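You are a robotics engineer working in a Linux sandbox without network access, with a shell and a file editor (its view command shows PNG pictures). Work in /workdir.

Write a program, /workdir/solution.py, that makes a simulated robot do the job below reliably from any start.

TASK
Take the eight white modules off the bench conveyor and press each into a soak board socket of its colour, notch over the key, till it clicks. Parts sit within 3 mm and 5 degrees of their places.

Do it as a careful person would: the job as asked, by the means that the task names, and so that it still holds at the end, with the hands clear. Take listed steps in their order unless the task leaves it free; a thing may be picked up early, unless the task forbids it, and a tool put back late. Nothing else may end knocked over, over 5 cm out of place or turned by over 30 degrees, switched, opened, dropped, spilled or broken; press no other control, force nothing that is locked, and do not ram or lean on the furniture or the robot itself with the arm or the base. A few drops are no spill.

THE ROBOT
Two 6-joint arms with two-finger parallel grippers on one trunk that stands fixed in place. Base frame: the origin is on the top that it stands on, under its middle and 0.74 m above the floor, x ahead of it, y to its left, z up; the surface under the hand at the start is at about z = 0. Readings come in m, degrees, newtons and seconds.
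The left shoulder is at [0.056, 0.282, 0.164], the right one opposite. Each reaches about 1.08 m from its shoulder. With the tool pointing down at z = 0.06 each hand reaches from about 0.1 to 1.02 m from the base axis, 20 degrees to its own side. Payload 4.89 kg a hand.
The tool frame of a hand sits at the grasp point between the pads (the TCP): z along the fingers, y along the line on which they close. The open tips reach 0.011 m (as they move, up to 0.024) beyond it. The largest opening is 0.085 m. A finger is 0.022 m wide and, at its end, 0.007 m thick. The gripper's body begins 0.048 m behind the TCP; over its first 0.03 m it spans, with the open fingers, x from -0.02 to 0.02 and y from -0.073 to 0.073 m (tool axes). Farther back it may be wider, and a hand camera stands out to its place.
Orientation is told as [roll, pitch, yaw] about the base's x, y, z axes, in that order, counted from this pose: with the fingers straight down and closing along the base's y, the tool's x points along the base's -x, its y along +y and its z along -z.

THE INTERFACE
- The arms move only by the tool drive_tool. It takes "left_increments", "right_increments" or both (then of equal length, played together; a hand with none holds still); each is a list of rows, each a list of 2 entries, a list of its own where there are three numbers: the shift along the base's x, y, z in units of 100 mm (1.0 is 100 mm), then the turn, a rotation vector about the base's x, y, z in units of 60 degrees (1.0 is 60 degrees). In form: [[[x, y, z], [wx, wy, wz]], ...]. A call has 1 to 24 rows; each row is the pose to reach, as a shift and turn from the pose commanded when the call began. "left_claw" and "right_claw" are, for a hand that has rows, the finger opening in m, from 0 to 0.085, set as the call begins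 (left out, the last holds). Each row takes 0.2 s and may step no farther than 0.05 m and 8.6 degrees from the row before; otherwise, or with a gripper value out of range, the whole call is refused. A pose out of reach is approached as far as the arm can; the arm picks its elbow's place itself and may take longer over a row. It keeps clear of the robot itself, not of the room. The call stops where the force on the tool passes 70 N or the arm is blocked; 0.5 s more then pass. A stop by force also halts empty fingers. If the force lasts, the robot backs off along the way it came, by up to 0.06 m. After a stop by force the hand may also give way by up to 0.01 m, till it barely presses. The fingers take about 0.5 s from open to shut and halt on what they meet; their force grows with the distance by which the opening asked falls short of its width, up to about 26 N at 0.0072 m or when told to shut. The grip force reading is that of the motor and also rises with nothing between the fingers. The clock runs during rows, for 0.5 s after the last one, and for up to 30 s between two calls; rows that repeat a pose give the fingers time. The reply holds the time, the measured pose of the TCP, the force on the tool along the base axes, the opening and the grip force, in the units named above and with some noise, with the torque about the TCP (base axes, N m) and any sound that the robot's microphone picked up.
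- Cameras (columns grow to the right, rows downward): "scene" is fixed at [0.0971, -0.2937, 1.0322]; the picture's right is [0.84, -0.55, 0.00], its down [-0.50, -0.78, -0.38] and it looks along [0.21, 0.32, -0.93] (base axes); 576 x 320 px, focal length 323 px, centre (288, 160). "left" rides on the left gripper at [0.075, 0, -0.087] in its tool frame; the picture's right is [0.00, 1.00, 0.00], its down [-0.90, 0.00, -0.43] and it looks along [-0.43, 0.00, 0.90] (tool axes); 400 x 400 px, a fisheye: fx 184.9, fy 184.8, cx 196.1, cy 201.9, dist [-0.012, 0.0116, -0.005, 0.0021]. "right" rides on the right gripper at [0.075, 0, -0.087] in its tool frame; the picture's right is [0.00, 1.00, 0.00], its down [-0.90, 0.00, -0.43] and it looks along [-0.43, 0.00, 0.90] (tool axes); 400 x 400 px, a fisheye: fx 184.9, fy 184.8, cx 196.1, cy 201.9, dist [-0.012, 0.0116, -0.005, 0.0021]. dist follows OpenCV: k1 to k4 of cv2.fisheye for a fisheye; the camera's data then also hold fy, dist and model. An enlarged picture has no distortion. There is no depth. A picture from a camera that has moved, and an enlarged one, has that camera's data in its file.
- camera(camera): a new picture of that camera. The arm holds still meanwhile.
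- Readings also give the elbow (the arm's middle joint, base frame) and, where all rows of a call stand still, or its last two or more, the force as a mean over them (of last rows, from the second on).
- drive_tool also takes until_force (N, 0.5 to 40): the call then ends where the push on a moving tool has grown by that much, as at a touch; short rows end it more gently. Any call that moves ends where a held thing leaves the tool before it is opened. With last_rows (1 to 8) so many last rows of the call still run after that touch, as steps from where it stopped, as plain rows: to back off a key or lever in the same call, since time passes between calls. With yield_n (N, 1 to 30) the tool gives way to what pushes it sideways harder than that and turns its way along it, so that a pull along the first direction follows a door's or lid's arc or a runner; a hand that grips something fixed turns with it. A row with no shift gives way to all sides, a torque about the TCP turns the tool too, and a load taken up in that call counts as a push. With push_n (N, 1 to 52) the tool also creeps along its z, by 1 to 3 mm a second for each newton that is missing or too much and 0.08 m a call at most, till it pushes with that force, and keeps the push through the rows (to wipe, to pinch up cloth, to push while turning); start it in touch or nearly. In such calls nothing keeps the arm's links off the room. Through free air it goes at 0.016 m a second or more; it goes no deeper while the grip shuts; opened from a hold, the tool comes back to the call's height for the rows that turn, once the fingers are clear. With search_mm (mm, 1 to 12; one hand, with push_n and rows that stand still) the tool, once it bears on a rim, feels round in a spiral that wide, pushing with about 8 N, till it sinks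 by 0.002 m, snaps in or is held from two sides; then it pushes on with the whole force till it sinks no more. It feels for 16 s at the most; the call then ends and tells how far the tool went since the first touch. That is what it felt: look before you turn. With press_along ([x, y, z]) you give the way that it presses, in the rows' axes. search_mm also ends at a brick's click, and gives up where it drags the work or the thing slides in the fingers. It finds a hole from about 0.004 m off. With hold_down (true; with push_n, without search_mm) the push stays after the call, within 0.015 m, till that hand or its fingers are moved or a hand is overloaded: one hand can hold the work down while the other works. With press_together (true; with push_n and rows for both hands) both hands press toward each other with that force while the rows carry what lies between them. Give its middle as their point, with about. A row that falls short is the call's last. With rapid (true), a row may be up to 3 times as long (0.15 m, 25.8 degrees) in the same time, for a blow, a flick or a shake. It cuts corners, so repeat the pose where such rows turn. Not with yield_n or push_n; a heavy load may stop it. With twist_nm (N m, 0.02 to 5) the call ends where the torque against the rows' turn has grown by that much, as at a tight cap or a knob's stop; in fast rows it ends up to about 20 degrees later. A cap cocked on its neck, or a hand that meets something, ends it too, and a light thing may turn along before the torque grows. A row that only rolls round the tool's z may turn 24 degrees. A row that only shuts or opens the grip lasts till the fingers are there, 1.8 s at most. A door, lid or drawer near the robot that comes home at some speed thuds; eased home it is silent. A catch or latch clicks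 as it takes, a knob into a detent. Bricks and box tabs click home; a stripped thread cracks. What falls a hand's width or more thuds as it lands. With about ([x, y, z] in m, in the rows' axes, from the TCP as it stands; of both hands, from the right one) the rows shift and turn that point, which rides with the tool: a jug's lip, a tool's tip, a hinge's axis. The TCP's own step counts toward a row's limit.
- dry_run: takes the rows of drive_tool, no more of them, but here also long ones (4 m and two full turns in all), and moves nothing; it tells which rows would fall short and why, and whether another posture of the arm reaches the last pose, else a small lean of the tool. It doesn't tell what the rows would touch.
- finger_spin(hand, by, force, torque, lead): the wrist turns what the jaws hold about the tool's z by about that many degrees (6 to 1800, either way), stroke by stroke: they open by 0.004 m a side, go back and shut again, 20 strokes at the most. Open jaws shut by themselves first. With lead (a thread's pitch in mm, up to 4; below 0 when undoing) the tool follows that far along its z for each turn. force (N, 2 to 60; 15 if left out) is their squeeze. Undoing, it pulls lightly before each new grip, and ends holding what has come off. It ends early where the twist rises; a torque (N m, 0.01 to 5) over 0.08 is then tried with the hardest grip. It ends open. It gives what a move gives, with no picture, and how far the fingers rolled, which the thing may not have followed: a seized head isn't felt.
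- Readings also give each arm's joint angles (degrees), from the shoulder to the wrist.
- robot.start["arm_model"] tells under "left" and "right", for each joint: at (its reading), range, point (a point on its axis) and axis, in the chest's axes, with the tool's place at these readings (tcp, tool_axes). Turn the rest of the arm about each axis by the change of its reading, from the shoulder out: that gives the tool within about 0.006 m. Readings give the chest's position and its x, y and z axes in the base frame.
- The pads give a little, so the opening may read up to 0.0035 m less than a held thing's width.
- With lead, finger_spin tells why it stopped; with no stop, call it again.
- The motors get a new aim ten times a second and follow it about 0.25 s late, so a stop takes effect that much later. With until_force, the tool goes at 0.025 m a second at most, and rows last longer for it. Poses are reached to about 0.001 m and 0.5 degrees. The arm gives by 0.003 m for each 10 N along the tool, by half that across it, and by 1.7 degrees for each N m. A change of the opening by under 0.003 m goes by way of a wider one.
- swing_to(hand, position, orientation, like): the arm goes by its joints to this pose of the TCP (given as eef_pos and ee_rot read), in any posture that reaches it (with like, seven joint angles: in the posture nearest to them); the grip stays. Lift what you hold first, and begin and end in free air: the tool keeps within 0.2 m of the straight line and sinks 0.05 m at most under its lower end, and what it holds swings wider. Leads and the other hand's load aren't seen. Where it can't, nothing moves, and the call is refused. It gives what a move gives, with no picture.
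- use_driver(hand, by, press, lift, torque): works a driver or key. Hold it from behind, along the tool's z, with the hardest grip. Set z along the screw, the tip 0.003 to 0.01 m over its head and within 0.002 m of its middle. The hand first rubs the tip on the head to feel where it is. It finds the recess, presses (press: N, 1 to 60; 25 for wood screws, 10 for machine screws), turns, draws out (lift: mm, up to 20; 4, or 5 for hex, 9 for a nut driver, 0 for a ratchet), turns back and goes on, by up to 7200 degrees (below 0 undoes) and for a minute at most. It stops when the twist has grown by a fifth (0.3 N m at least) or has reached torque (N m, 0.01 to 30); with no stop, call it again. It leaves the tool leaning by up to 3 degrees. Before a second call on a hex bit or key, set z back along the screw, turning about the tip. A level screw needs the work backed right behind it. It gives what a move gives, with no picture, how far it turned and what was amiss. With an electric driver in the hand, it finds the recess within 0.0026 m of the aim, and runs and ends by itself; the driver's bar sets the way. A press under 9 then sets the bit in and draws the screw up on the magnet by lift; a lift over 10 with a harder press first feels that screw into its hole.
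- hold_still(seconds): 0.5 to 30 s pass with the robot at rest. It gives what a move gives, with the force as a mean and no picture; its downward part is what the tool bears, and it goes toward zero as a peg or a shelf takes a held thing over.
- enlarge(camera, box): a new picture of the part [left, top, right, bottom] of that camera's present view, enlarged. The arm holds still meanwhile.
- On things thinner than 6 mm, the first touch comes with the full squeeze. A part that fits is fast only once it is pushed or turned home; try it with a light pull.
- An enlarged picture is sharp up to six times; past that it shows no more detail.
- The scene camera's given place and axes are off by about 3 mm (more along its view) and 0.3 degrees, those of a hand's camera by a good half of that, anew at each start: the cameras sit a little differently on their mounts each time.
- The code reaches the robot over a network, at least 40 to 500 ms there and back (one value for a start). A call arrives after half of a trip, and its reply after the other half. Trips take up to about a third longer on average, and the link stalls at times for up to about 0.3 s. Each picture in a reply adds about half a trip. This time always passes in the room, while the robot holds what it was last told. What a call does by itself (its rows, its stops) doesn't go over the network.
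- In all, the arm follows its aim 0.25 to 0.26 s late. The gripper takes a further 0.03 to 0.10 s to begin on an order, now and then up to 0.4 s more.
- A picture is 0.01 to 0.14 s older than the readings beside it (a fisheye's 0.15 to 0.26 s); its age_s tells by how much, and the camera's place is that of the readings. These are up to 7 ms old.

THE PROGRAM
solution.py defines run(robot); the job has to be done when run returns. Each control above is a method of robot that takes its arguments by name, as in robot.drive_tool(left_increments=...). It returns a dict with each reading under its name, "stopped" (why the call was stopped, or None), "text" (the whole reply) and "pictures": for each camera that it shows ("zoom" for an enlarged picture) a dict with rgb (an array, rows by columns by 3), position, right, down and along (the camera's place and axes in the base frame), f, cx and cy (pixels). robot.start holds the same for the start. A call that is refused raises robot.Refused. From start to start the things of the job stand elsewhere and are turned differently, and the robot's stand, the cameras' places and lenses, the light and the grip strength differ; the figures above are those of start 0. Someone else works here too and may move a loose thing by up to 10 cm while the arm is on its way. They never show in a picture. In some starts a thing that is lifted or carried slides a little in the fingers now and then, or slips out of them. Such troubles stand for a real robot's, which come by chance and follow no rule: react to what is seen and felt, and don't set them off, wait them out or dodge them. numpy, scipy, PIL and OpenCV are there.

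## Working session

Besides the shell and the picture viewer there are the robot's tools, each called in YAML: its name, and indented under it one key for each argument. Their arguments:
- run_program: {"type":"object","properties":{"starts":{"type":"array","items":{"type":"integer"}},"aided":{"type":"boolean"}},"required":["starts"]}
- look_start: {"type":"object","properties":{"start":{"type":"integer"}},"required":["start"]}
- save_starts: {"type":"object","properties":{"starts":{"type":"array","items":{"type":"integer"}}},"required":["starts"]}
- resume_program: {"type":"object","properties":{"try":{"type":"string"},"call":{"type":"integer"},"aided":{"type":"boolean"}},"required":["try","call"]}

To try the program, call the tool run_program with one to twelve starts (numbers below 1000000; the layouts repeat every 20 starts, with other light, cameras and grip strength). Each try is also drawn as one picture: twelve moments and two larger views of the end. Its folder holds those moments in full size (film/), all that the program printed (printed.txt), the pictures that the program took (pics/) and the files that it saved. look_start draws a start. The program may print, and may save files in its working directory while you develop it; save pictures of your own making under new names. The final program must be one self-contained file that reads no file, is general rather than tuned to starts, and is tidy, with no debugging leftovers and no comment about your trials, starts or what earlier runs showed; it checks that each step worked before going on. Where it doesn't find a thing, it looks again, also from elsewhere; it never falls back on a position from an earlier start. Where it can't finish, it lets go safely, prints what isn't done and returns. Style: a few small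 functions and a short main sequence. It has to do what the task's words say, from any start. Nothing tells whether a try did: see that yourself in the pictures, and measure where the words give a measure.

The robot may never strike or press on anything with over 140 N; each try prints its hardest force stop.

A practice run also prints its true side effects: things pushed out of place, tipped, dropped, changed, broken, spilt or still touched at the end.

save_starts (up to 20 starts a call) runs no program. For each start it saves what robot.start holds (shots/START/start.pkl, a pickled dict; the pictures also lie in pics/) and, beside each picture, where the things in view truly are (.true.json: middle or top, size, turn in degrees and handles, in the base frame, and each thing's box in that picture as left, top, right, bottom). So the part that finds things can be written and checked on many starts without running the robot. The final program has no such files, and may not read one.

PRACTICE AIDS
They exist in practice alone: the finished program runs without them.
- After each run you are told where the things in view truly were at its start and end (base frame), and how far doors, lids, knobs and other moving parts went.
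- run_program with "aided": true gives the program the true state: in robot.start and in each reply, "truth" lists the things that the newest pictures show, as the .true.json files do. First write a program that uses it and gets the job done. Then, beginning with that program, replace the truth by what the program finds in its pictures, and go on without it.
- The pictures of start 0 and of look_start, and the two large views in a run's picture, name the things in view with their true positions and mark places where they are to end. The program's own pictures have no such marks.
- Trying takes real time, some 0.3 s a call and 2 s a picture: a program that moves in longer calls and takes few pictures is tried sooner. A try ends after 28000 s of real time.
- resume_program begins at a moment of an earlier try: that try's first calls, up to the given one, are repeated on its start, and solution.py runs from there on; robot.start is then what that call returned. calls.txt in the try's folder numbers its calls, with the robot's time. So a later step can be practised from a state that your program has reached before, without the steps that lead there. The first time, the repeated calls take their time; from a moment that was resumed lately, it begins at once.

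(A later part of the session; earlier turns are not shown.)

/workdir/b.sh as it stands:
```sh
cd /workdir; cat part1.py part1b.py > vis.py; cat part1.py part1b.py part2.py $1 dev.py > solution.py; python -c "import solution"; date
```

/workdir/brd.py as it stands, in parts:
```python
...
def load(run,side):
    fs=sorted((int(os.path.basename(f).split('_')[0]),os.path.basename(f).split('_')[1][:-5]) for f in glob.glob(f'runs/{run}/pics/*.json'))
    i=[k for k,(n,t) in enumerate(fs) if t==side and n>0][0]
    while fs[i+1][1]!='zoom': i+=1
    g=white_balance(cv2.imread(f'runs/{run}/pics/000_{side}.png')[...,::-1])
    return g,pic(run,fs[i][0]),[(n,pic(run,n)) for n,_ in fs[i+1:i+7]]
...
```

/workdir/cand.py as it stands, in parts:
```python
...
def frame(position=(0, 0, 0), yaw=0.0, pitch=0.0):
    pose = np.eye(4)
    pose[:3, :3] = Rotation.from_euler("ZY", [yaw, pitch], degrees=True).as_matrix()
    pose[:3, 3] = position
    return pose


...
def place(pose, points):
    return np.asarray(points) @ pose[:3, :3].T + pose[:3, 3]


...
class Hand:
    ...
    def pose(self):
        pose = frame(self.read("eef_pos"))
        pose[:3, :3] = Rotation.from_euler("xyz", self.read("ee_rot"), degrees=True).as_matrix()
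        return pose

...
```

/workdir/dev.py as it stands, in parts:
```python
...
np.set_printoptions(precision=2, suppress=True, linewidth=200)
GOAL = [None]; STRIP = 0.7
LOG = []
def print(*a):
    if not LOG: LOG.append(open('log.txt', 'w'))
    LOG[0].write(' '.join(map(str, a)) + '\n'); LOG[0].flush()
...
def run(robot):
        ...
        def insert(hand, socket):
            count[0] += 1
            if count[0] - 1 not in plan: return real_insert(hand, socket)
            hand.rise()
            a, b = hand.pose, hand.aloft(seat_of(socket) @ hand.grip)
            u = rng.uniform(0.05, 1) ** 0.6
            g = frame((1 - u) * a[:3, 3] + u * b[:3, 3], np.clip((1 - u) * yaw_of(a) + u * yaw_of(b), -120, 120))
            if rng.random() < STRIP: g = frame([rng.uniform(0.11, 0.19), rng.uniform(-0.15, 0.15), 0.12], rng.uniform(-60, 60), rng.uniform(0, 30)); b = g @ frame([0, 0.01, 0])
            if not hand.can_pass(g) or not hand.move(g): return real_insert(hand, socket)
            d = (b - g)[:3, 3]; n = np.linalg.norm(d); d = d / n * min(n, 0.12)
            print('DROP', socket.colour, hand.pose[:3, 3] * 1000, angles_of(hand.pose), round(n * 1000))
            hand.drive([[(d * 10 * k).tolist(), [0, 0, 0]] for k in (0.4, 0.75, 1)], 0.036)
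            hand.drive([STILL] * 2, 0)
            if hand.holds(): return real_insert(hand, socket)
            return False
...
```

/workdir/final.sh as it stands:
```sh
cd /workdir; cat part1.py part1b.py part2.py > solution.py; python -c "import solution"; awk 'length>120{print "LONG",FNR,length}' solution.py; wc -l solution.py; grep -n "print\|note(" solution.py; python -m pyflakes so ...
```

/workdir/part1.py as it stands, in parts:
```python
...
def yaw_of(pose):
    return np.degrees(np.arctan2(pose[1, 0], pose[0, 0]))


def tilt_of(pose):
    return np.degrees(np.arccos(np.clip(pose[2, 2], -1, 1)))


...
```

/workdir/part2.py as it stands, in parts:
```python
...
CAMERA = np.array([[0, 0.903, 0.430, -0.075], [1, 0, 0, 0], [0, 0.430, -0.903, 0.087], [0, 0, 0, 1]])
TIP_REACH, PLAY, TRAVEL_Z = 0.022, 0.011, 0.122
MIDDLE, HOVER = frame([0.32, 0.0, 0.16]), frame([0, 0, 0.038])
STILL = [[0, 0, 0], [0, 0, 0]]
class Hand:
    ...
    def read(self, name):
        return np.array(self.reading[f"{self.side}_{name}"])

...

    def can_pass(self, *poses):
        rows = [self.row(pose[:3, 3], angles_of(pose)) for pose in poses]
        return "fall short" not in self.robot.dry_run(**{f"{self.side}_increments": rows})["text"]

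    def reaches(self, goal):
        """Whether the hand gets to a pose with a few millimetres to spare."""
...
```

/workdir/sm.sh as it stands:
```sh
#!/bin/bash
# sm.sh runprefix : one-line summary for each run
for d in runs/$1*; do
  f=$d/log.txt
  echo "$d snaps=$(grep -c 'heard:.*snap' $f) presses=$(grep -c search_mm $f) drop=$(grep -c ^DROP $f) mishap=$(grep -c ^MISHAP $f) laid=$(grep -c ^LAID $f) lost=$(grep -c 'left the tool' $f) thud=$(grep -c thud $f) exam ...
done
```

run_program:
  starts: [2008,23,41,66,89,132]
  aided: true

```text
start 2008: the program ran to its end; ended at 954 s after 796 calls; force stops 0; side effects: none; picture: runs/021_start2008/film.png
truly, at the start (base frame, m): plug-in module middle [0.324, 0.163, 0.061], turned -78.0 degrees; plug-in module middle [0.263, 0.353, 0.061], turned 12.0 degrees; plug-in module middle [0.263, 0.078, 0.061], turned -91.0 degrees; plug-in module middle [0.286, 0.447, 0.061], turned 51.0 degrees; plug-in module middle [0.344, 0.081, 0.063], turned 65.0 degrees; plug-in module middle [0.33, 0.363, 0.061], turned 82.0 degrees; plug-in module middle [0.276, 0.287, 0.061], turned -17.0 degrees; plug-in module middle [0.244, 0.206, 0.062], turned -32.0 degrees; leaflet middle [0.554, -0.091, 0.133], turned -92.0 degrees
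truly, at the end (base frame, m): plug-in module middle [0.321, -0.089, 0.039], turned -90.0 degrees; plug-in module middle [0.321, -0.163, 0.039], turned -90.0 degrees; plug-in module middle [0.249, -0.089, 0.039], turned -90.0 degrees; plug-in module middle [0.249, -0.163, 0.039], turned -90.0 degrees; plug-in module middle [0.321, -0.237, 0.039], turned -90.0 degrees; plug-in module middle [0.321, -0.311, 0.039], turned -90.0 degrees; plug-in module middle [0.249, -0.237, 0.039], turned -90.0 degrees; plug-in module middle [0.249, -0.311, 0.039], turned -90.0 degrees

start 23: the program ran to its end; ended at 1118 s after 771 calls; force stops 0; side effects: none; picture: runs/021_start23/film.png
truly, at the start (base frame, m): plug-in module middle [0.343, 0.229, 0.063], turned 3.0 degrees; plug-in module middle [0.275, 0.352, 0.061], turned 173.0 degrees; plug-in module middle [0.235, 0.101, 0.062], turned 0.0 degrees; plug-in module middle [0.28, 0.436, 0.061], turned 108.0 degrees; plug-in module middle [0.32, 0.115, 0.061], turned -62.0 degrees; plug-in module middle [0.213, 0.44, 0.063], turned 87.0 degrees; plug-in module middle [0.349, 0.298, 0.063], turned 12.0 degrees; plug-in module middle [0.268, 0.253, 0.061], turned -41.0 degrees; leaflet middle [0.53, 0.005, 0.133], turned -91.0 degrees
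truly, at the end (base frame, m): plug-in module middle [0.249, -0.187, 0.039], turned -90.0 degrees; plug-in module middle [0.321, -0.113, 0.039], turned -90.0 degrees; plug-in module middle [0.249, -0.039, 0.039], turned -90.0 degrees; plug-in module middle [0.321, -0.261, 0.039], turned -90.0 degrees; plug-in module middle [0.321, -0.187, 0.039], turned -90.0 degrees; plug-in module middle [0.249, -0.113, 0.039], turned -90.0 degrees; plug-in module middle [0.321, -0.039, 0.039], turned -90.0 degrees; plug-in module middle [0.249, -0.261, 0.039], turned -90.0 degrees

start 41: the program ran to its end; ended at 2174 s after 1768 calls; force stops 0; side effects: none; picture: runs/021_start41/film.png
truly, at the start (base frame, m): plug-in module middle [0.274, 0.082, 0.061], turned -101.0 degrees; plug-in module middle [0.283, 0.374, 0.061], turned 77.0 degrees; plug-in module middle [0.235, -0.012, 0.062], turned -48.0 degrees; plug-in module middle [0.275, 0.151, 0.061], turned 17.0 degrees; plug-in module middle [0.36, 0.194, 0.063], turned 149.0 degrees; plug-in module middle [0.313, 0.29, 0.061], turned 0.0 degrees; plug-in module middle [0.273, 0.23, 0.061], turned 2.0 degrees; plug-in module middle [0.314, -0.003, 0.061], turned 103.0 degrees; leaflet middle [0.581, -0.089, 0.133], turned -81.0 degrees
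truly, at the end (base frame, m): plug-in module middle [0.321, -0.189, 0.039], turned -90.0 degrees; plug-in module middle [0.249, -0.411, 0.039], turned -90.0 degrees; plug-in module middle [0.249, -0.189, 0.039], turned -90.0 degrees; plug-in module middle [0.249, -0.263, 0.039], turned -90.0 degrees; plug-in module middle [0.321, -0.337, 0.039], turned -90.0 degrees; plug-in module middle [0.321, -0.411, 0.039], turned -90.0 degrees; plug-in module middle [0.249, -0.337, 0.039], turned -90.0 degrees; plug-in module middle [0.321, -0.263, 0.039], turned -90.0 degrees

start 66: the program ran to its end; ended at 1244 s after 964 calls; force stops 0; side effects: none; picture: runs/021_start66/film.png
truly, at the start (base frame, m): plug-in module middle [0.273, 0.319, 0.061], turned -83.0 degrees; plug-in module middle [0.246, 0.186, 0.061], turned 70.0 degrees; plug-in module middle [0.354, 0.089, 0.063], turned -33.0 degrees; plug-in module middle [0.343, 0.313, 0.063], turned -18.0 degrees; plug-in module middle [0.323, 0.227, 0.061], turned -11.0 degrees; plug-in module middle [0.225, -0.009, 0.063], turned -3.0 degrees; plug-in module middle [0.309, 0.16, 0.061], turned -85.0 degrees; plug-in module middle [0.303, -0.001, 0.061], turned 170.0 degrees; leaflet middle [0.582, -0.146, 0.133], turned -84.0 degrees
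truly, at the end (base frame, m): plug-in module middle [0.321, -0.189, 0.039], turned -90.0 degrees; plug-in module middle [0.321, -0.263, 0.039], turned -90.0 degrees; plug-in module middle [0.321, -0.337, 0.039], turned -90.0 degrees; plug-in module middle [0.321, -0.411, 0.039], turned -90.0 degrees; plug-in module middle [0.249, -0.189, 0.039], turned -90.0 degrees; plug-in module middle [0.249, -0.263, 0.039], turned -90.0 degrees; plug-in module middle [0.249, -0.337, 0.039], turned -90.0 degrees; plug-in module middle [0.249, -0.411, 0.039], turned -90.0 degrees

start 89: the program ran to its end; ended at 984 s after 809 calls; force stops 0; side effects: none; picture: runs/021_start89/film.png
truly, at the start (base frame, m): plug-in module middle [0.291, 0.126, 0.061], turned -180.0 degrees; plug-in module middle [0.242, 0.19, 0.061], turned 80.0 degrees; plug-in module middle [0.253, 0.299, 0.061], turned -120.0 degrees; plug-in module middle [0.33, 0.284, 0.061], turned -90.0 degrees; plug-in module middle [0.295, 0.03, 0.061], turned -129.0 degrees; plug-in module middle [0.269, 0.395, 0.061], turned 21.0 degrees; plug-in module middle [0.337, 0.224, 0.062], turned -1.0 degrees; plug-in module middle [0.348, 0.379, 0.063], turned -128.0 degrees; leaflet middle [0.56, -0.141, 0.133], turned -75.0 degrees
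truly, at the end (base frame, m): plug-in module middle [0.249, -0.287, 0.039], turned -90.0 degrees; plug-in module middle [0.249, -0.361, 0.039], turned -90.0 degrees; plug-in module middle [0.249, -0.139, 0.039], turned -90.0 degrees; plug-in module middle [0.321, -0.361, 0.039], turned -90.0 degrees; plug-in module middle [0.321, -0.287, 0.039], turned -90.0 degrees; plug-in module middle [0.249, -0.213, 0.039], turned -90.0 degrees; plug-in module middle [0.321, -0.139, 0.039], turned -90.0 degrees; plug-in module middle [0.321, -0.213, 0.039], turned -90.0 degrees

start 132: the program ran to its end; ended at 733 s after 623 calls; force stops 0; side effects: none; picture: runs/021_start132/film.png
truly, at the start (base frame, m): plug-in module middle [0.302, 0.11, 0.061], turned -117.0 degrees; plug-in module middle [0.348, 0.223, 0.063], turned -142.0 degrees; plug-in module middle [0.231, 0.167, 0.062], turned -2.0 degrees; plug-in module middle [0.323, 0.328, 0.061], turned -105.0 degrees; plug-in module middle [0.267, -0.026, 0.061], turned -74.0 degrees; plug-in module middle [0.279, 0.235, 0.061], turned 94.0 degrees; plug-in module middle [0.251, 0.339, 0.061], turned -42.0 degrees; plug-in module middle [0.236, 0.072, 0.062], turned -73.0 degrees; leaflet middle [0.582, -0.16, 0.133], turned -90.0 degrees
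truly, at the end (base frame, m): plug-in module middle [0.249, -0.337, 0.039], turned -90.0 degrees; plug-in module middle [0.249, -0.411, 0.039], turned -90.0 degrees; plug-in module middle [0.249, -0.189, 0.039], turned -90.0 degrees; plug-in module middle [0.321, -0.411, 0.039], turned -90.0 degrees; plug-in module middle [0.321, -0.337, 0.039], turned -90.0 degrees; plug-in module middle [0.249, -0.263, 0.039], turned -90.0 degrees; plug-in module middle [0.321, -0.189, 0.039], turned -90.0 degrees; plug-in module middle [0.321, -0.263, 0.039], turned -90.0 degrees
```

```bash
cd /workdir && ./sm.sh 021 | cut -c1-190; grep -h "^board" runs/021_*/log.txt | sed 's/  */ /g' | cut -c1-100; grep -h "^DROP" runs/021_*/log.txt | wc -l; grep -E "^job|^survey|^DROP|left the tool|^MISHAP" runs/021_start41/log.txt | sed -e "s/'//g; s/\.0\([],]\)/\1/g; s/  */ /g" | awk '/^survey/{print substr($0,1,150);next} /left the tool/{print "  LOST";next} {print substr($0,1,70)}' | tr '\n' ';' | cut -c1-3800
```

```text
runs/021_start132 snaps=8 presses=8 drop=3 mishap=3 laid=2 lost=0 thud=0 examine=3 reach=2 UF=2 blocked=0 leant=0 refused=0 | All eight modules are seated.
runs/021_start2008 snaps=8 presses=8 drop=3 mishap=7 laid=2 lost=2 thud=0 examine=6 reach=3 UF=2 blocked=0 leant=0 refused=0 | All eight modules are seated.
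runs/021_start23 snaps=8 presses=8 drop=3 mishap=4 laid=2 lost=0 thud=1 examine=6 reach=7 UF=2 blocked=0 leant=0 refused=0 | All eight modules are seated.
runs/021_start41 snaps=8 presses=8 drop=3 mishap=5 laid=7 lost=2 thud=2 examine=29 reach=5 UF=6 blocked=1 leant=2 refused=0 | All eight modules are seated.
runs/021_start66 snaps=8 presses=8 drop=3 mishap=3 laid=4 lost=0 thud=0 examine=7 reach=5 UF=4 blocked=0 leant=0 refused=0 | All eight modules are seated.
runs/021_start89 snaps=8 presses=8 drop=3 mishap=3 laid=2 lost=0 thud=1 examine=8 reach=2 UF=2 blocked=0 leant=0 refused=0 | All eight modules are seated.
board [0.02 0.95 1.59 0.2 1.74 2.01] [ 248.64 -411.79 26.22] -90.04544216922199
board [-1.1 0.88 -2.1 3.13 1.18 0.85] [ 247.83 -410.71 25.06] -89.84514177910171
board [ 0.79 -0.72 0.39 2.3 1.22 0.12] [ 247.93 -310.9 26.59] -90.12242055007351
board [ 0.72 0.53 3. -0.36 1.96 0.13] [ 249.29 -310.63 25.69] -89.80810013336608
board [-1.19 0.78 2.63 0.04 -0.09 0.32] [ 247.46 -260.94 26.52] -90.15666794546601
board [ 0.2 1.47 -1.28 -1.72 -2.13 0.08] [ 249. -259.9 26.75] -89.88608943571856
board [ 1.58 -0.6 -0.45 -0.34 -5.34 -2.43] [ 248.82 -410.36 27.03] -89.97695983020148
board [ 1.65 -0.65 0.65 0.78 -3.37 -0.99] [ 249.39 -410.38 24.97] -90.11012675668067
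board [-0.32 1.5 0.08 -0.91 1.85 2.06] [ 247.83 -411.28 26.68] -90.18777254474044
board [ 0.32 1.48 -2.76 2.71 -0.34 0.44] [ 248.45 -409.78 26.31] -89.99611178323785
board [ 1.74 -0.33 0.8 0.22 -1.42 -0.17] [ 249.28 -361.64 25.92] -90.0015697097881
board [ 1.26 -1.29 0.81 2.03 -1.56 -0.42] [ 248.39 -361.83 26.18] -89.96065767553452
18
survey [(green, [274, 83, 74], -101, 4), (orange, [313, 291, 73], 0, 1), (blue, [283, 374, 73], 77, 0), (green, [272, 230, 73], 2, 2), (purple, [235, ;job blue 0 0;  LOST;MISHAP;survey [(purple, [236, -11, 75], -48, 2), (green, [274, 83, 74], -101, 3), (blue, [283, 374, 73], 77, 0), (orange, [276, 152, 73], 17, 1), (orange, [3;job green 2 0;DROP green [164.9 119.1 120. ] [ -0.2 4.1 -26.3] 10;MISHAP;survey [(green, [148, 132, 25], 145, 0), (purple, [236, -11, 75], -48, 3), (orange, [275, 152, 73], 17, 1), (blue, [283, 374, 73], 77, 1), (orange, [3;job green 2 0;MISHAP;survey [(green, [121, 190, 25], 144, 1), (purple, [236, -11, 75], -48, 2), (blue, [283, 374, 73], 77, 1), (orange, [276, 152, 73], 17, 1), (orange, [3;job orange 4 0;job purple 3 0;DROP purple [349.3 39.3 123.9] [-0.1 0.2 4.1] 376;MISHAP;survey [(green, [121, 190, 25], 144, 1), (purple, [235, -11, 75], -48, 2), (blue, [283, 374, 73], 77, 0), (orange, [313, 291, 73], 0, 0), (green, [273;job green 2 0;DROP green [185.1 2.4 119.6] [ -0.1 18.6 -33.2] 10;MISHAP;survey [(None, [152, 142, 3], -151, 164), (green, [121, 190, 25], 143, 0), (purple, [236, -12, 75], -47, 2), (blue, [283, 374, 73], 77, 0), (orange, [;job orange 1 0;job blue 0 0;survey [(green, [120, 190, 27], 143, 0), (None, [146, 146, 2], -154, 179), (purple, [235, -12, 77], -47, 1), (None, [305, -103, 2], -6, 179)];job green 7 15;job purple 6 0;job None None 150;survey [(blue, [287, 90, 66], -2, 94), (None, [146, 146, 2],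 -154, 178), (purple, [455, -31, 19], -53, 90)];job purple None 60;survey [(blue, [287, 90, 66], -2, 94), (None, [146, 146, 2], -153, 179), (purple, [455, -31, 19], -52, 90)];job purple None 75;  LOST;survey [(purple, [418, -25, 28], -34, 0), (blue, [286, 90, 66], -2, 94), (None, [146, 146, 2], -154, 178)];job purple 3 15;job None None 165;survey [(None, [284, 28, 51], 91, 178), (blue, [286, 91, 67], -1, 90)];job None None 150;survey [(blue, [287, 90, 66], -2, 95), (green, [284, 10, 76], 5, 90)];job green None 60;survey [(green, [284, -1, 74], 90, 1), (blue, [286, 90, 66], -2, 93)];job green 2 15;job blue None 60;survey [(blue, [283, 60, 75], 0, 1)];job blue 5 0;
```

```bash
cd /workdir && grep -nE "leant|blocked" runs/021_start41/log.txt | sed "s/  */ /g" | cut -c1-420; n=$(grep -nE "leant" runs/021_start41/log.txt | head -1 | cut -d: -f1); sed -n "$((n-8)),$((n+6))p" runs/021_start41/log.txt | sed -e "s/  */ /g; s/hardest press.*//" | cut -c1-190
```

```text
341:568 t=670.1 l examine>travel>move p=[131.7 191.7 160. ] r=[0.1, 0.2, -21.0] F=[0.2, 0.2, 0.7] w=0.0846 the left forearm leant on something, up to 135 N hardest press of base, trunk or arm so far: 133 N stops so far: 1 stopped in row 14 (left hand): the arm was blocked (forearm on something outside); the commanded pose is now the measured one
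342:571 t=675.2 l examine>travel>move p=[160.6 190.7 160.1] r=[0.3, -0.1, 90.0] F=[0.6, -0.3, -0.1] w=0.0846 the left forearm leant on something, up to 16 N hardest press of base, trunk or arm so far: 133 N stops so far: 1
552 t=649.9 l examine>travel>move p=[ 305.5 -102.7 160.1] r=[0.2, -0.3, -0.5] F=[0.5, 0.1, -0.7] w=0.0846
554 enlarge find_tumbled>examine>examine>look_closely
557 t=655.3 l examine>travel>move p=[ 345.6 -103.2 160.4] r=[-0.2, 0.0, 89.9] F=[0.2, 0.7, 0.5] w=0.0846
559 enlarge find_tumbled>examine>examine>look_closely
examine [ 305.54 -103.26 15.46] (None, array([ 306.89, -102.38, 0.09]), 177)
562 t=662.4 l examine>travel>move p=[229. 81.5 159.6] r=[0.1, 0.1, -23.3] F=[-0.1, -1.0, 0.6] w=0.0846
563 t=665.6 l examine>travel>move p=[161.7 190.9 160.3] r=[-0.3, 0.0, -90.1] F=[0.5, 0.8, 0.1] w=0.0846
565 enlarge find_tumbled>examine>examine>look_closely
568 t=670.1 l examine>travel>move p=[131.7 191.7 160. ] r=[0.1, 0.2, -21.0] F=[0.2, 0.2, 0.7] w=0.0846 the left forearm leant on something, up to 135 N 
571 t=675.2 l examine>travel>move p=[160.6 190.7 160.1] r=[0.3, -0.1, 90.0] F=[0.6, -0.3, -0.1] w=0.0846 the left forearm leant on something, up to 16 N 
573 enlarge find_tumbled>examine>examine>look_closely
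examine [121.08 190.82 32.95] ('green', array([121.27, 191.76, 24.59]), 17)
survey [('green', [121.0, 190.0, 25.0], 144, 1), ('purple', [235.0, -11.0, 75.0], -48, 2), ('blue', [283.0, 374.0, 73.0], 77, 0), ('orange', [313.0, 291.0, 73.0], 0, 0), ('green', [273.0, 23
574 dry left : row 3, 4, 5, 6 (row 3: the arm would meet the robot's body; short by 0.0
575 dry left : row 2, 3, 4, 5, 6 (row 2: joint 6 at its end (1 is at the shoulder); sho
```

View /workdir/runs/021_start41/film.png

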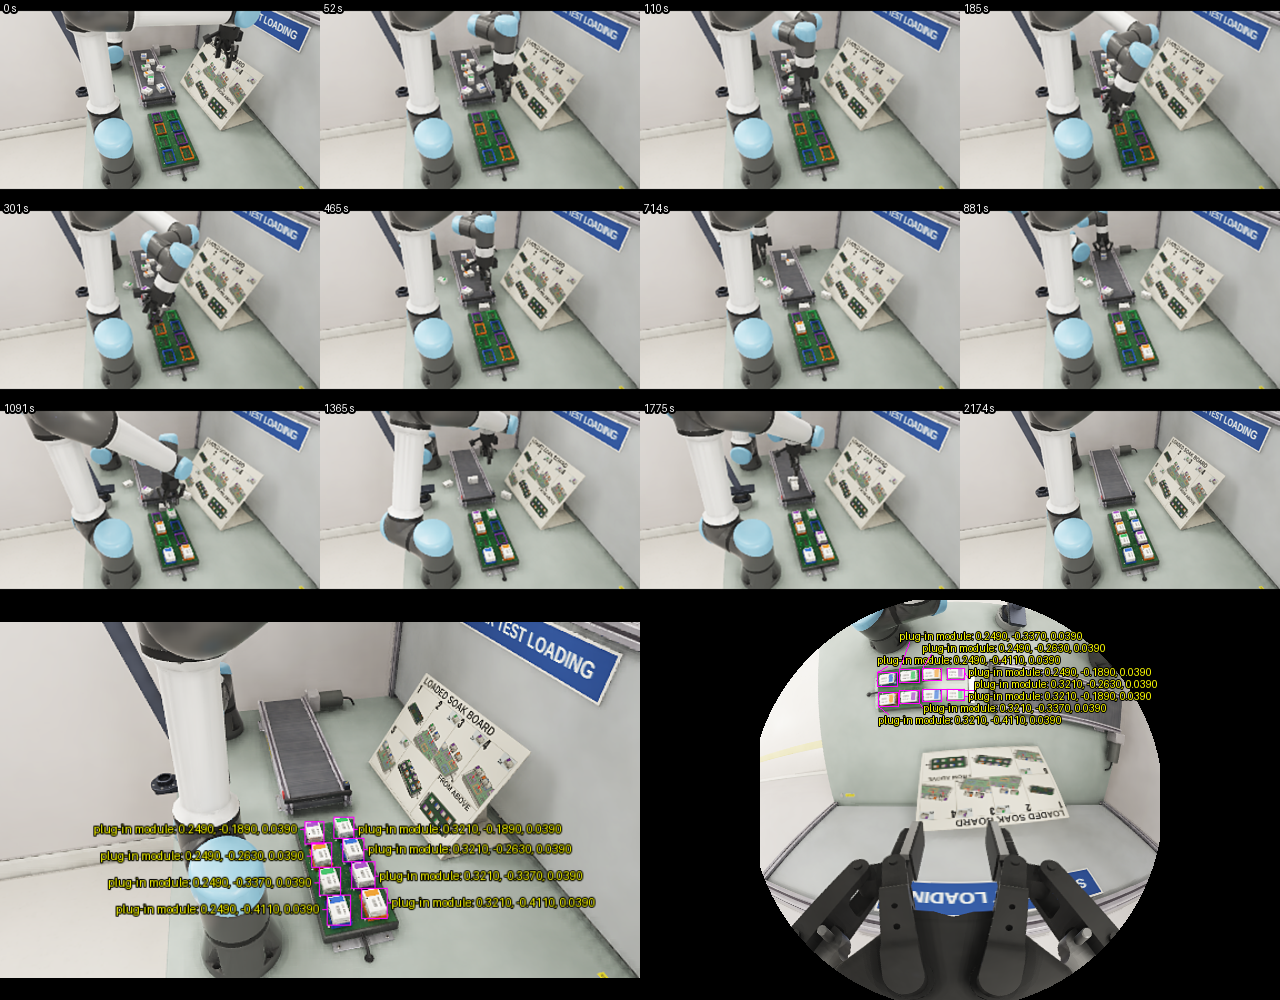

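```bash
cd /workdir && cat > solution.py <<'E'
def run(robot):
    s = robot.start
    print(s["left_joint angles"], s["left_elbow"], s["left_eef_pos"], s["stopped"])
    robot.camera(camera="scene")
    robot.camera(camera="right")
E
```

```text
(no output)
```

resume_program:
  try: "021_start41"
  call: 568
  aided: true

```text
start 41: the program ran to its end; ended at 670 s after 2 calls; force stops 0; side effects: none; picture: runs/022_start41/film.png
truly, at the start (base frame, m): plug-in module middle [0.274, 0.082, 0.061], turned -101.0 degrees; plug-in module middle [0.283, 0.374, 0.061], turned 77.0 degrees; plug-in module middle [0.235, -0.012, 0.062], turned -48.0 degrees; plug-in module middle [0.275, 0.151, 0.061], turned 17.0 degrees; plug-in module middle [0.36, 0.194, 0.063], turned 149.0 degrees; plug-in module middle [0.313, 0.29, 0.061], turned 0.0 degrees; plug-in module middle [0.273, 0.23, 0.061], turned 2.0 degrees; plug-in module middle [0.314, -0.003, 0.061], turned 103.0 degrees; leaflet middle [0.581, -0.089, 0.133], turned -81.0 degrees
truly, at the end (base frame, m): plug-in module middle [0.12, 0.19, 0.013], turned 144.0 degrees; plug-in module middle [0.283, 0.374, 0.061], turned 77.0 degrees; plug-in module middle [0.235, -0.012, 0.062], turned -48.0 degrees; plug-in module middle [0.249, -0.263, 0.039], turned -90.0 degrees; plug-in module middle [0.445, -0.04, 0.017], turned -53.0 degrees; plug-in module middle [0.313, 0.29, 0.061], turned 0.0 degrees; plug-in module middle [0.273, 0.23, 0.061], turned 2.0 degrees; plug-in module middle [0.306, -0.104, 0.013], turned 173.0 degrees
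[38.6, -42.1, 0.0, 143.4, 101.1, 90.1, 17.6] [-0.1662, 0.5919, 0.4789] [0.1317, 0.1916, 0.1601] stopped in row 14 (left hand): the arm was blocked (forearm on something outside); the commanded pose is now the measured one
```

```bash
cd /workdir && cp cand.py solution.py; d=$(ls -d runs/* | tail -1); echo $d; ls $d/pics | tail -8; ls $d/film | tail -4; ls shots | tr '\n' ' '
```

```text
runs/022_start41
618_scene.json
618_scene.png
619_right.json
619_right.png
08_375s.png
09_465s.png
10_644s.png
11_670s.png
0 1 10 11 12 13 14 15 16 17 18 19 2 3 4 5 6 7 8 9 
```

```bash
cd /workdir && python - <<'E'
import cv2,numpy as np,json
d='runs/022_start41/'
a=cv2.imread(d+'pics/618_scene.png'); j=json.load(open(d+'pics/618_scene.json')); print(j)
p=np.array([-0.1662,0.5919,0.4789])-j['position']; u=[j['cx']+j['f']*p@j['right']/(p@j['along']),j['cy']+j['f']*p@j['down']/(p@j['along'])]; print(u)
b=cv2.imread(d+'film/11_670s.png'); c=cv2.imread(d+'pics/619_right.png')
r=lambda im,h:cv2.resize(im,(int(im.shape[1]*h/im.shape[0]),h))
cv2.imwrite('v/a.png',np.hstack([r(a,400),r(c,400)]))
for s in range(20):
    j=json.load(open(f'shots/{s}/pics/000_scene.json')); print(s,np.round(j['position'],2).tolist(),end='; ')
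E
```

```text
{'position': [0.1087, -0.8828, 0.7086], 'right': [0.9745, -0.2244, 0.0], 'down': [-0.1416, -0.6148, -0.7758], 'along': [0.1741, 0.756, -0.6309], 'f': 374.6, 'cx': 288.0, 'cy': 160.0, 'age_s': 0.015}
[np.float64(102.91085031056718), np.float64(-53.125705354605884)]
0 [0.1, -0.29, 1.03]; 1 [0.14, -0.86, 0.66]; 2 [-0.04, -0.04, 1.08]; 3 [-0.1, 0.02, 0.85]; 4 [-0.06, -0.07, 1.03]; 5 [-0.12, -0.85, 0.53]; 6 [-0.07, -0.05, 1.1]; 7 [0.07, -1.27, 0.44]; 8 [-0.1, 0.01, 0.84]; 9 [-0.07, -0.09, 1.06]; 10 [-0.28, -1.06, 0.54]; 11 [-0.73, -1.71, 1.26]; 12 [0.0, 0.19, 1.09]; 13 [-0.6, -1.64, 1.4]; 14 [-0.07, -0.11, 1.1]; 15 [-0.04, -0.02, 1.05]; 16 [0.01, -0.05, 1.18]; 17 [0.03, 0.17, 1.13]; 18 [-0.54, -0.97, 1.25]; 19 [-0.88, -1.41, 1.53]; 
```

View /workdir/v/a.png

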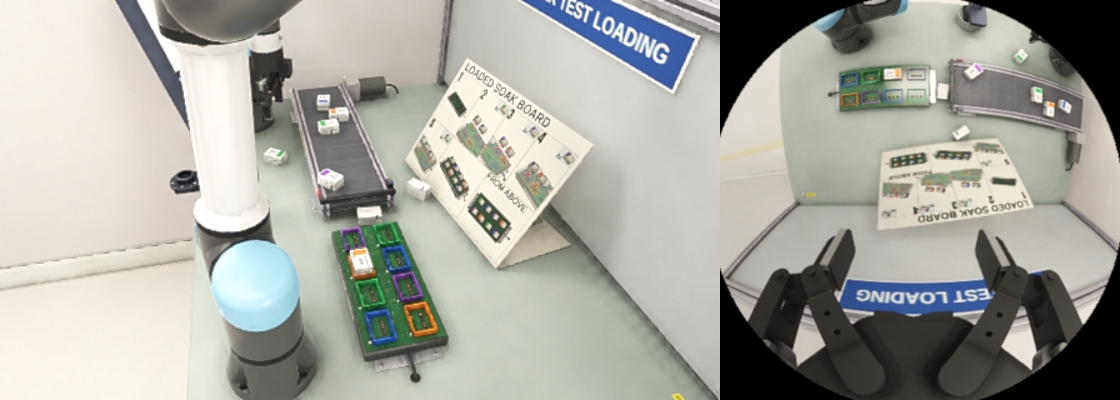

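```bash
cd /workdir && cat > elb.py <<'E'
from cand import *
import re,glob
def elbow(pose,side):
    s=1 if side=='left' else -1
    base=np.array([0.06,0.42*s,0.164]); w=place(pose,[0,0,0.242])-base
    r=np.hypot(*w[:2])
    if r<0.127: return np.full(3,np.nan)
    pan=np.arctan2(w[1],w[0])+s*np.arcsin(0.127/r)
    out=np.array([np.cos(pan),np.sin(pan),0]); n=np.array([-out[1],out[0],0])
    a=np.cross(n,pose[:3,2]); a/=np.linalg.norm(a)
    v=w-0.1*a; u,h=v@out,v[2]; d=np.hypot(u,h)
    ang=np.arctan2(h,u)+np.arccos(np.clip((0.425**2+d*d-0.392**2)/(0.85*d),-1,1))
    return base+0.425*(np.cos(ang)*out+[0,0,np.sin(ang)])
if __name__=='__main__':
    print(elbow(frame([0.1317,0.1916,0.1601]),'left'))
    ys=np.arange(-0.1,0.56,0.05); print('      ',' '.join(f'{y:5.2f}' for y in ys))
    for z in (0.035,0.16):
        for x in (0.06,0.1,0.14,0.18,0.22,0.26,0.3): print(f'{z:.2f} {x:.2f}',' '.join(f"{elbow(frame([x,y,z]),'left')[1]:5.2f}" for y in ys))
    for pat in ('012','013','014','015','021'):
        for h,side in (('l','left'),('r','right')):
            E=[]
            for f in glob.glob(f'runs/{pat}_*/log.txt'):
                for l in open(f):
                    m=re.match(rf'\d+ t=\S+ {h} (\S*) .*?p=\[([^\]]*)\].* r=\[([^\]]*)\]',l)
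                    if m:
                        p=frame(np.array(m[2].split(),float)/1000); p[:3,:3]=Rotation.from_euler('xyz',eval(m[3]),degrees=True).as_matrix()
                        e=elbow(p,side); E.append((round(abs(e[1]),3),round(e[0],2),f.split('/')[1][4:],m[1][:22],m[2].split()))
            E.sort(key=lambda e:-e[0]); print(pat,h,'min x',min(e[1] for e in E),[(float(e[0]),e[2],e[3],' '.join(e[4])) for e in E[:1]+E[10:11]])
E
python elb.py
```

```text
[-0.15326452  0.60234752  0.48320624]
       -0.10 -0.05  0.00  0.05  0.10  0.15  0.20  0.25  0.30  0.35  0.40  0.45  0.50  0.55
0.04 0.06  0.29  0.32  0.36  0.41  0.46  0.53  0.60  0.66   nan   nan   nan   nan   nan  0.33
0.04 0.10  0.29  0.32  0.37  0.41  0.46  0.51  0.57  0.60   nan   nan   nan   nan   nan  0.16
0.04 0.14  0.29  0.32  0.36  0.40  0.45  0.49  0.54  0.54  0.38   nan   nan   nan   nan  0.05
0.04 0.18  0.29  0.32  0.36  0.40  0.44  0.47  0.50  0.50  0.40  0.17   nan   nan  0.00  0.08
0.04 0.22  0.29  0.32  0.35  0.39  0.42  0.45  0.47  0.47  0.41  0.28  0.15  0.08  0.10  0.17
0.04 0.26  0.28  0.32  0.35  0.38  0.41  0.43  0.45  0.45  0.41  0.35  0.27  0.22  0.22  0.26
0.04 0.30  0.28  0.31  0.34  0.37  0.40  0.42  0.43  0.43  0.42  0.38  0.34  0.31  0.31  0.32
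0.16 0.06  0.36  0.41  0.46  0.52  0.57  0.63  0.67  0.67   nan   nan   nan   nan   nan  0.33
0.16 0.10  0.36  0.41  0.46  0.51  0.56  0.61  0.63  0.61   nan   nan   nan   nan   nan  0.16
0.16 0.14  0.36  0.41  0.45  0.50  0.54  0.58  0.59  0.55  0.38   nan   nan   nan   nan  0.06
0.16 0.18  0.36  0.40  0.44  0.48  0.52  0.55  0.56  0.52  0.40  0.18   nan   nan  0.02  0.05
0.16 0.22  0.35  0.39  0.43  0.47  0.50  0.52  0.52  0.49  0.41  0.27  0.15  0.08  0.07  0.10
0.16 0.26  0.34  0.38  0.42  0.45  0.48  0.50  0.50  0.47  0.41  0.32  0.23  0.17  0.15  0.16
0.16 0.30  0.34  0.37  0.40  0.43  0.46  0.47  0.47  0.45  0.41  0.35  0.29  0.25  0.22  0.23
012 l min x -0.24 [(0.51, 'start7', 'do_job>let_go>move', '242.5 169. 157.3'), (0.495, 'start2', 'pick>travel>move', '242.1 165.6 124.5')]
012 r min x -0.2 [(0.503, 'start7', 'travel>rise>move', '249.7 -163.7 159.7'), (0.479, 'start10', 'measure_sockets>travel', '282.5 -152.2 145.4')]
013 l min x -0.23 [(0.503, 'start2', 'pick>travel>move', '241. 163.8 126.3'), (0.487, 'start18', 'do_job>pick>move', '248.2 212.4 121.1')]
013 r min x -0.26 [(0.528, 'start17', 'do_job>let_go>move', '236. -158.5 186.6'), (0.496, 'start15', 'travel>rise>move', '249.2 -188.7 126.4')]
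014 l min x -0.23 [(0.502, 'start9', 'pick>travel>move', '242.2 188.7 124.5'), (0.491, 'start7', 'do_job>pick>settle', '243.6 164.8 107.9')]
014 r min x -0.19 [(0.506, 'start10', 'do_job>let_go>move', '249.2 -186.3 160.2'), (0.494, 'start7', 'travel>rise>move', '249.1 -163.2 124.4')]
015 l min x -0.22 [(0.497, 'start7', 'pick>travel>move', '243.6 165.4 125.6'), (0.488, 'start4', 'do_job>pick>move', '242.7 153.7 108.3')]
015 r min x -0.23 [(0.522, 'start15', 'examine>travel>move', '198.8 -115.9 160.1'), (0.497, 'start15', 'take_turn>do_job>inser', '247.4 -190. 123.6')]
021 l min x -0.23 [(0.602, 'start41', 'examine>travel>move', '131.7 191.7 160.'), (0.574, 'start41', 'examine>travel>move', '160.6 190.7 160.1')]
021 r min x -0.21 [(0.591, 'start89', 'travel>rise>move', '167.6 -165.3 150.5'), (0.545, 'start89', 'examine>travel>move', '177.7 -167.7 122.4')]
```

```bash
cd /workdir && python - <<'E'
s=open('part2.py').read()
a='''    def can_pass(self, *poses):
'''
b='''    def can_pass(self, *poses):
        """Whether the arm gets through these poses; drawing the left wrist far in would put that elbow in the wall."""
        if self.side == "left" and any(place(pose, WRIST)[0] < 0.2 for pose in poses):
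            return False
'''
assert s.count(a)==1; s=s.replace(a,b)
a='TIP_REACH, PLAY, TRAVEL_Z = 0.022, 0.011, 0.122\n'
assert s.count(a)==1; s=s.replace(a,'WRIST = [0, 0, 0.242]\n'+a)
open('part2.py','w').write(s)
s=open('dev.py').read().replace('STRIP = 0.7','STRIP = 0.4').replace("rng.uniform(-0.15, 0.15), 0.12], rng.uniform(-60, 60), rng.uniform(0, 30))","rng.uniform(-0.12, 0.2), 0.12], rng.uniform(-25, 25), rng.uniform(20, 30))")
open('dev.py','w').write(s)
E
cat part1.py part1b.py part2.py > cand.py; bash b.sh
python - <<'E'
from elb import *
rng=np.random.default_rng(0); best=[]
for _ in range(40000):
    p=frame(rng.uniform([0.08,-0.1,0.03],[0.4,0.5,0.19]),rng.uniform(-180,180),rng.choice([0,0,15,30,36]))
    if place(p,WRIST)[0]>=0.2:
        e=elbow(p,'left')[1]
        if e==e: best.append((round(e,3),np.round(p[:3,3],2).tolist(),round(yaw_of(p)),round(tilt_of(p))))
best.sort(reverse=True); print(best[:3], best[len(best)//100])
E
```

```text
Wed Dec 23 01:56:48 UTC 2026
[(np.float64(0.574), [0.36, 0.49, 0.04], -167, 36), (np.float64(0.555), [0.33, 0.42, 0.04], -146, 36), (np.float64(0.545), [0.2, 0.16, 0.19], 153, 0)] (np.float64(0.514), [0.21, 0.14, 0.13], -83, 0)
```

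run_program:
  starts: [41,62,85,151,174,197]
  aided: true

```text
start 41: the program ran to its end; ended at 1089 s after 962 calls; force stops 0; side effects: none; picture: runs/023_start41/film.png
truly, at the start (base frame, m): plug-in module middle [0.274, 0.082, 0.061], turned -101.0 degrees; plug-in module middle [0.283, 0.374, 0.061], turned 77.0 degrees; plug-in module middle [0.235, -0.012, 0.062], turned -48.0 degrees; plug-in module middle [0.275, 0.151, 0.061], turned 17.0 degrees; plug-in module middle [0.36, 0.194, 0.063], turned 149.0 degrees; plug-in module middle [0.313, 0.29, 0.061], turned 0.0 degrees; plug-in module middle [0.273, 0.23, 0.061], turned 2.0 degrees; plug-in module middle [0.314, -0.003, 0.061], turned 103.0 degrees; leaflet middle [0.581, -0.089, 0.133], turned -81.0 degrees
truly, at the end (base frame, m): plug-in module middle [0.249, -0.337, 0.039], turned -90.0 degrees; plug-in module middle [0.321, -0.263, 0.039], turned -90.0 degrees; plug-in module middle [0.249, -0.189, 0.039], turned -90.0 degrees; plug-in module middle [0.321, -0.411, 0.039], turned -90.0 degrees; plug-in module middle [-0.018, 0.136, 0.013], turned -156.0 degrees; plug-in module middle [0.249, -0.263, 0.039], turned -90.0 degrees; plug-in module middle [0.321, -0.189, 0.039], turned -90.0 degrees; plug-in module middle [0.249, -0.411, 0.039], turned -90.0 degrees

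start 62: the program ran to its end; ended at 503 s after 407 calls; force stops 0; side effects: none; picture: runs/023_start62/film.png
truly, at the start (base frame, m): plug-in module middle [0.271, 0.251, 0.061], turned 161.0 degrees; plug-in module middle [0.241, 0.162, 0.062], turned -13.0 degrees; plug-in module middle [0.239, 0.004, 0.062], turned 26.0 degrees; plug-in module middle [0.36, 0.243, 0.063], turned -127.0 degrees; plug-in module middle [0.323, -0.032, 0.062], turned 39.0 degrees; plug-in module middle [0.282, 0.376, 0.061], turned 136.0 degrees; plug-in module middle [0.325, 0.166, 0.061], turned -81.0 degrees; plug-in module middle [0.265, 0.088, 0.061], turned 0.0 degrees; leaflet middle [0.507, -0.242, 0.133], turned -88.0 degrees
truly, at the end (base frame, m): plug-in module middle [0.321, -0.189, 0.039], turned -90.0 degrees; plug-in module middle [0.321, -0.263, 0.039], turned -90.0 degrees; plug-in module middle [0.321, -0.337, 0.039], turned -90.0 degrees; plug-in module middle [0.321, -0.411, 0.039], turned -90.0 degrees; plug-in module middle [0.249, -0.189, 0.039], turned -90.0 degrees; plug-in module middle [0.249, -0.263, 0.039], turned -90.0 degrees; plug-in module middle [0.249, -0.337, 0.039], turned -90.0 degrees; plug-in module middle [0.249, -0.411, 0.039], turned -90.0 degrees

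start 85: the program ran to its end; ended at 1448 s after 1398 calls; force stops 0; side effects: none; picture: runs/023_start85/film.png
truly, at the start (base frame, m): plug-in module middle [0.28, 0.117, 0.061], turned -53.0 degrees; plug-in module middle [0.25, 0.208, 0.061], turned 165.0 degrees; plug-in module middle [0.25, -0.037, 0.061], turned 178.0 degrees; plug-in module middle [0.348, 0.262, 0.063], turned 43.0 degrees; plug-in module middle [0.33, -0.027, 0.061], turned 89.0 degrees; plug-in module middle [0.362, 0.153, 0.063], turned 88.0 degrees; plug-in module middle [0.274, 0.344, 0.061], turned -19.0 degrees; plug-in module middle [0.263, 0.032, 0.061], turned 132.0 degrees; leaflet middle [0.6, -0.286, 0.133], turned -89.0 degrees
truly, at the end (base frame, m): plug-in module middle [0.249, -0.337, 0.039], turned -90.0 degrees; plug-in module middle [0.321, -0.263, 0.039], turned -90.0 degrees; plug-in module middle [0.321, -0.337, 0.039], turned -90.0 degrees; plug-in module middle [0.024, 0.15, 0.013], turned -162.0 degrees; plug-in module middle [0.249, -0.189, 0.039], turned -90.0 degrees; plug-in module middle [0.249, -0.263, 0.039], turned -90.0 degrees; plug-in module middle [0.321, -0.189, 0.039], turned -90.0 degrees; plug-in module middle [0.249, -0.411, 0.039], turned -90.0 degrees

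start 151: the program ran to its end; ended at 1237 s after 888 calls; force stops 0; side effects: none; picture: runs/023_start151/film.png
truly, at the start (base frame, m): plug-in module middle [0.333, 0.14, 0.062], turned 28.0 degrees; plug-in module middle [0.253, 0.164, 0.061], turned 85.0 degrees; plug-in module middle [0.294, -0.019, 0.061], turned 177.0 degrees; plug-in module middle [0.341, 0.061, 0.062], turned -65.0 degrees; plug-in module middle [0.304, 0.243, 0.061], turned 114.0 degrees; plug-in module middle [0.224, 0.295, 0.063], turned 103.0 degrees; plug-in module middle [0.293, 0.37, 0.061], turned 172.0 degrees; plug-in module middle [0.231, 0.051, 0.062], turned 5.0 degrees; leaflet middle [0.582, -0.083, 0.133], turned -97.0 degrees
truly, at the end (base frame, m): plug-in module middle [0.249, -0.337, 0.039], turned -90.0 degrees; plug-in module middle [0.321, -0.263, 0.039], turned -90.0 degrees; plug-in module middle [0.321, -0.337, 0.039], turned -90.0 degrees; plug-in module middle [0.249, -0.263, 0.039], turned -90.0 degrees; plug-in module middle [0.249, -0.189, 0.039], turned -90.0 degrees; plug-in module middle [0.006, -0.074, 0.013], turned 168.0 degrees; plug-in module middle [0.321, -0.189, 0.039], turned -90.0 degrees; plug-in module middle [0.249, -0.411, 0.039], turned -90.0 degrees

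start 174: the program ran to its end; ended at 1207 s after 946 calls; force stops 0; side effects: none; picture: runs/023_start174/film.png
truly, at the start (base frame, m): plug-in module middle [0.274, 0.062, 0.061], turned 171.0 degrees; plug-in module middle [0.222, 0.133, 0.063], turned 172.0 degrees; plug-in module middle [0.274, -0.005, 0.061], turned 27.0 degrees; plug-in module middle [0.308, 0.23, 0.061], turned 38.0 degrees; plug-in module middle [0.355, 0.029, 0.063], turned 31.0 degrees; plug-in module middle [0.318, 0.338, 0.061], turned 164.0 degrees; plug-in module middle [0.23, 0.358, 0.062], turned -40.0 degrees; plug-in module middle [0.295, 0.155, 0.061], turned -177.0 degrees; leaflet middle [0.519, -0.066, 0.133], turned -88.0 degrees
truly, at the end (base frame, m): plug-in module middle [0.249, -0.337, 0.039], turned -90.0 degrees; plug-in module middle [0.249, -0.411, 0.039], turned -90.0 degrees; plug-in module middle [0.321, -0.337, 0.039], turned -90.0 degrees; plug-in module middle [0.249, -0.263, 0.039], turned -90.0 degrees; plug-in module middle [0.249, -0.189, 0.039], turned -90.0 degrees; plug-in module middle [0.321, -0.411, 0.039], turned -90.0 degrees; plug-in module middle [0.321, -0.189, 0.039], turned -90.0 degrees; plug-in module middle [0.321, -0.263, 0.039], turned -90.0 degrees

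start 197: the program ran to its end; ended at 997 s after 662 calls; force stops 0; side effects: none; picture: runs/023_start197/film.png
truly, at the start (base frame, m): plug-in module middle [0.339, 0.308, 0.062], turned 7.0 degrees; plug-in module middle [0.223, 0.345, 0.063], turned -88.0 degrees; plug-in module middle [0.228, -0.017, 0.063], turned 21.0 degrees; plug-in module middle [0.308, -0.031, 0.061], turned 156.0 degrees; plug-in module middle [0.274, 0.32, 0.061], turned 88.0 degrees; plug-in module middle [0.343, 0.066, 0.063], turned 1.0 degrees; plug-in module middle [0.264, 0.18, 0.061], turned 84.0 degrees; plug-in module middle [0.264, 0.106, 0.061], turned -125.0 degrees; leaflet middle [0.558, -0.265, 0.133], turned -99.0 degrees
truly, at the end (base frame, m): plug-in module middle [0.249, -0.337, 0.039], turned -90.0 degrees; plug-in module middle [0.321, -0.263, 0.039], turned -90.0 degrees; plug-in module middle [0.249, -0.189, 0.039], turned -90.0 degrees; plug-in module middle [0.249, -0.263, 0.039], turned -90.0 degrees; plug-in module middle [0.321, -0.337, 0.039], turned -90.0 degrees; plug-in module middle [0.321, -0.411, 0.039], turned -90.0 degrees; plug-in module middle [0.321, -0.189, 0.039], turned -90.0 degrees; plug-in module middle [0.249, -0.411, 0.039], turned -90.0 degrees
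```

```bash
cd /workdir && cp cand.py solution.py; ./sm.sh 023 | cut -c1-200; grep -h "^DROP" runs/023_*/log.txt | wc -l; grep -hE "leant|blocked" runs/023_*/log.txt | sed "s/  */ /g" | cut -c1-300 | head
```

```text
runs/023_start151 snaps=7 presses=7 drop=3 mishap=3 laid=1 lost=0 thud=0 examine=1 reach=4 UF=1 blocked=0 leant=0 refused=0 | Not done: 1 of the sockets got no module (orange).
runs/023_start174 snaps=8 presses=8 drop=3 mishap=4 laid=3 lost=0 thud=0 examine=7 reach=1 UF=3 blocked=0 leant=0 refused=0 | All eight modules are seated.
runs/023_start197 snaps=8 presses=8 drop=3 mishap=4 laid=2 lost=2 thud=0 examine=13 reach=2 UF=1 blocked=0 leant=0 refused=0 | All eight modules are seated.
runs/023_start41 snaps=7 presses=7 drop=2 mishap=4 laid=1 lost=1 thud=0 examine=14 reach=4 UF=1 blocked=0 leant=0 refused=0 | Not done: 1 of the sockets got no module (purple).
runs/023_start62 snaps=8 presses=8 drop=3 mishap=3 laid=0 lost=0 thud=0 examine=1 reach=0 UF=0 blocked=0 leant=0 refused=0 | All eight modules are seated.
runs/023_start85 snaps=7 presses=7 drop=3 mishap=4 laid=3 lost=0 thud=1 examine=2 reach=5 UF=2 blocked=0 leant=0 refused=0 | Not done: 1 of the sockets got no module (orange).
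17
```

```bash
cd /workdir && for s in 41 85 151; do echo $s $(grep -h "^DROP" runs/023_start$s/log.txt | sed 's/  */ /g' | cut -c6-); done; bash final.sh 2>&1 | grep -v pyflakes; cmp solution.py cand.py && cp solution.py final_v3.py; grep -nE "open\(|pickle|truth|Spy" solution.py; grep -n "#" solution.py | grep -v -- "-----"
```

```text
41 orange [267.9 29.4 124. ] [ 0.1 -0.1 -14.8] 293 purple [184.3 43.4 120.1] [ 0.1 26.1 -14. ] 10
85 blue [ 249.9 -386.5 123.1] [ 0.1 0. 82.1] 25 orange [161.7 185.3 120.7] [ 0. 29.9 5.6] 10 blue [ 249.3 -392.8 124.2] [ 0. 0.1 -89.8] 17
151 purple [ 248.7 -182.8 125.3] [ 0.1 0.1 87.9] 7 orange [135.8 -48.6 120.1] [ 0.3 27.8 1.8] 10 green [304.9 114.6 121.3] [-0.1 0. 36.6] 304
875 solution.py
825:        print("A module wasn't at its place or couldn't be taken; looking again.")
831:        print("A module left the fingers and isn't seated; looking for it.")
833:        print("Laying a module on the belt for a new grip.")
855:        print("Not done: the soak board wasn't found, so no module was moved.")
857:        print(f"Not done: {len(empty)} of the sockets got no module ({', '.join(empty)}).")
859:        print("All eight modules are seated.")
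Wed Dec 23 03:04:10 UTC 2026
13:# A module's frame sits in the middle of its top face: the colour patch toward -x, the notch toward -y.
21:# A socket's frame sits in the middle of its floor, with the key toward -y.
385:# A hand's frame sits at the TCP, with z up along the fingers, y along the closing line and the camera toward -x.
504:# Hand poses to look from, about the board's middle: the belt, then the board, then the bench toward the robot.
526:    # The contacts lie in the half of a socket away from its key.
632:# Boxes (middle, half sizes) about the board's middle: bench, board, conveyor, its end stop and its light barrier.
638:# A grip is the hand's pose in the module's frame. A job without a socket lays the module upright on the belt.
```

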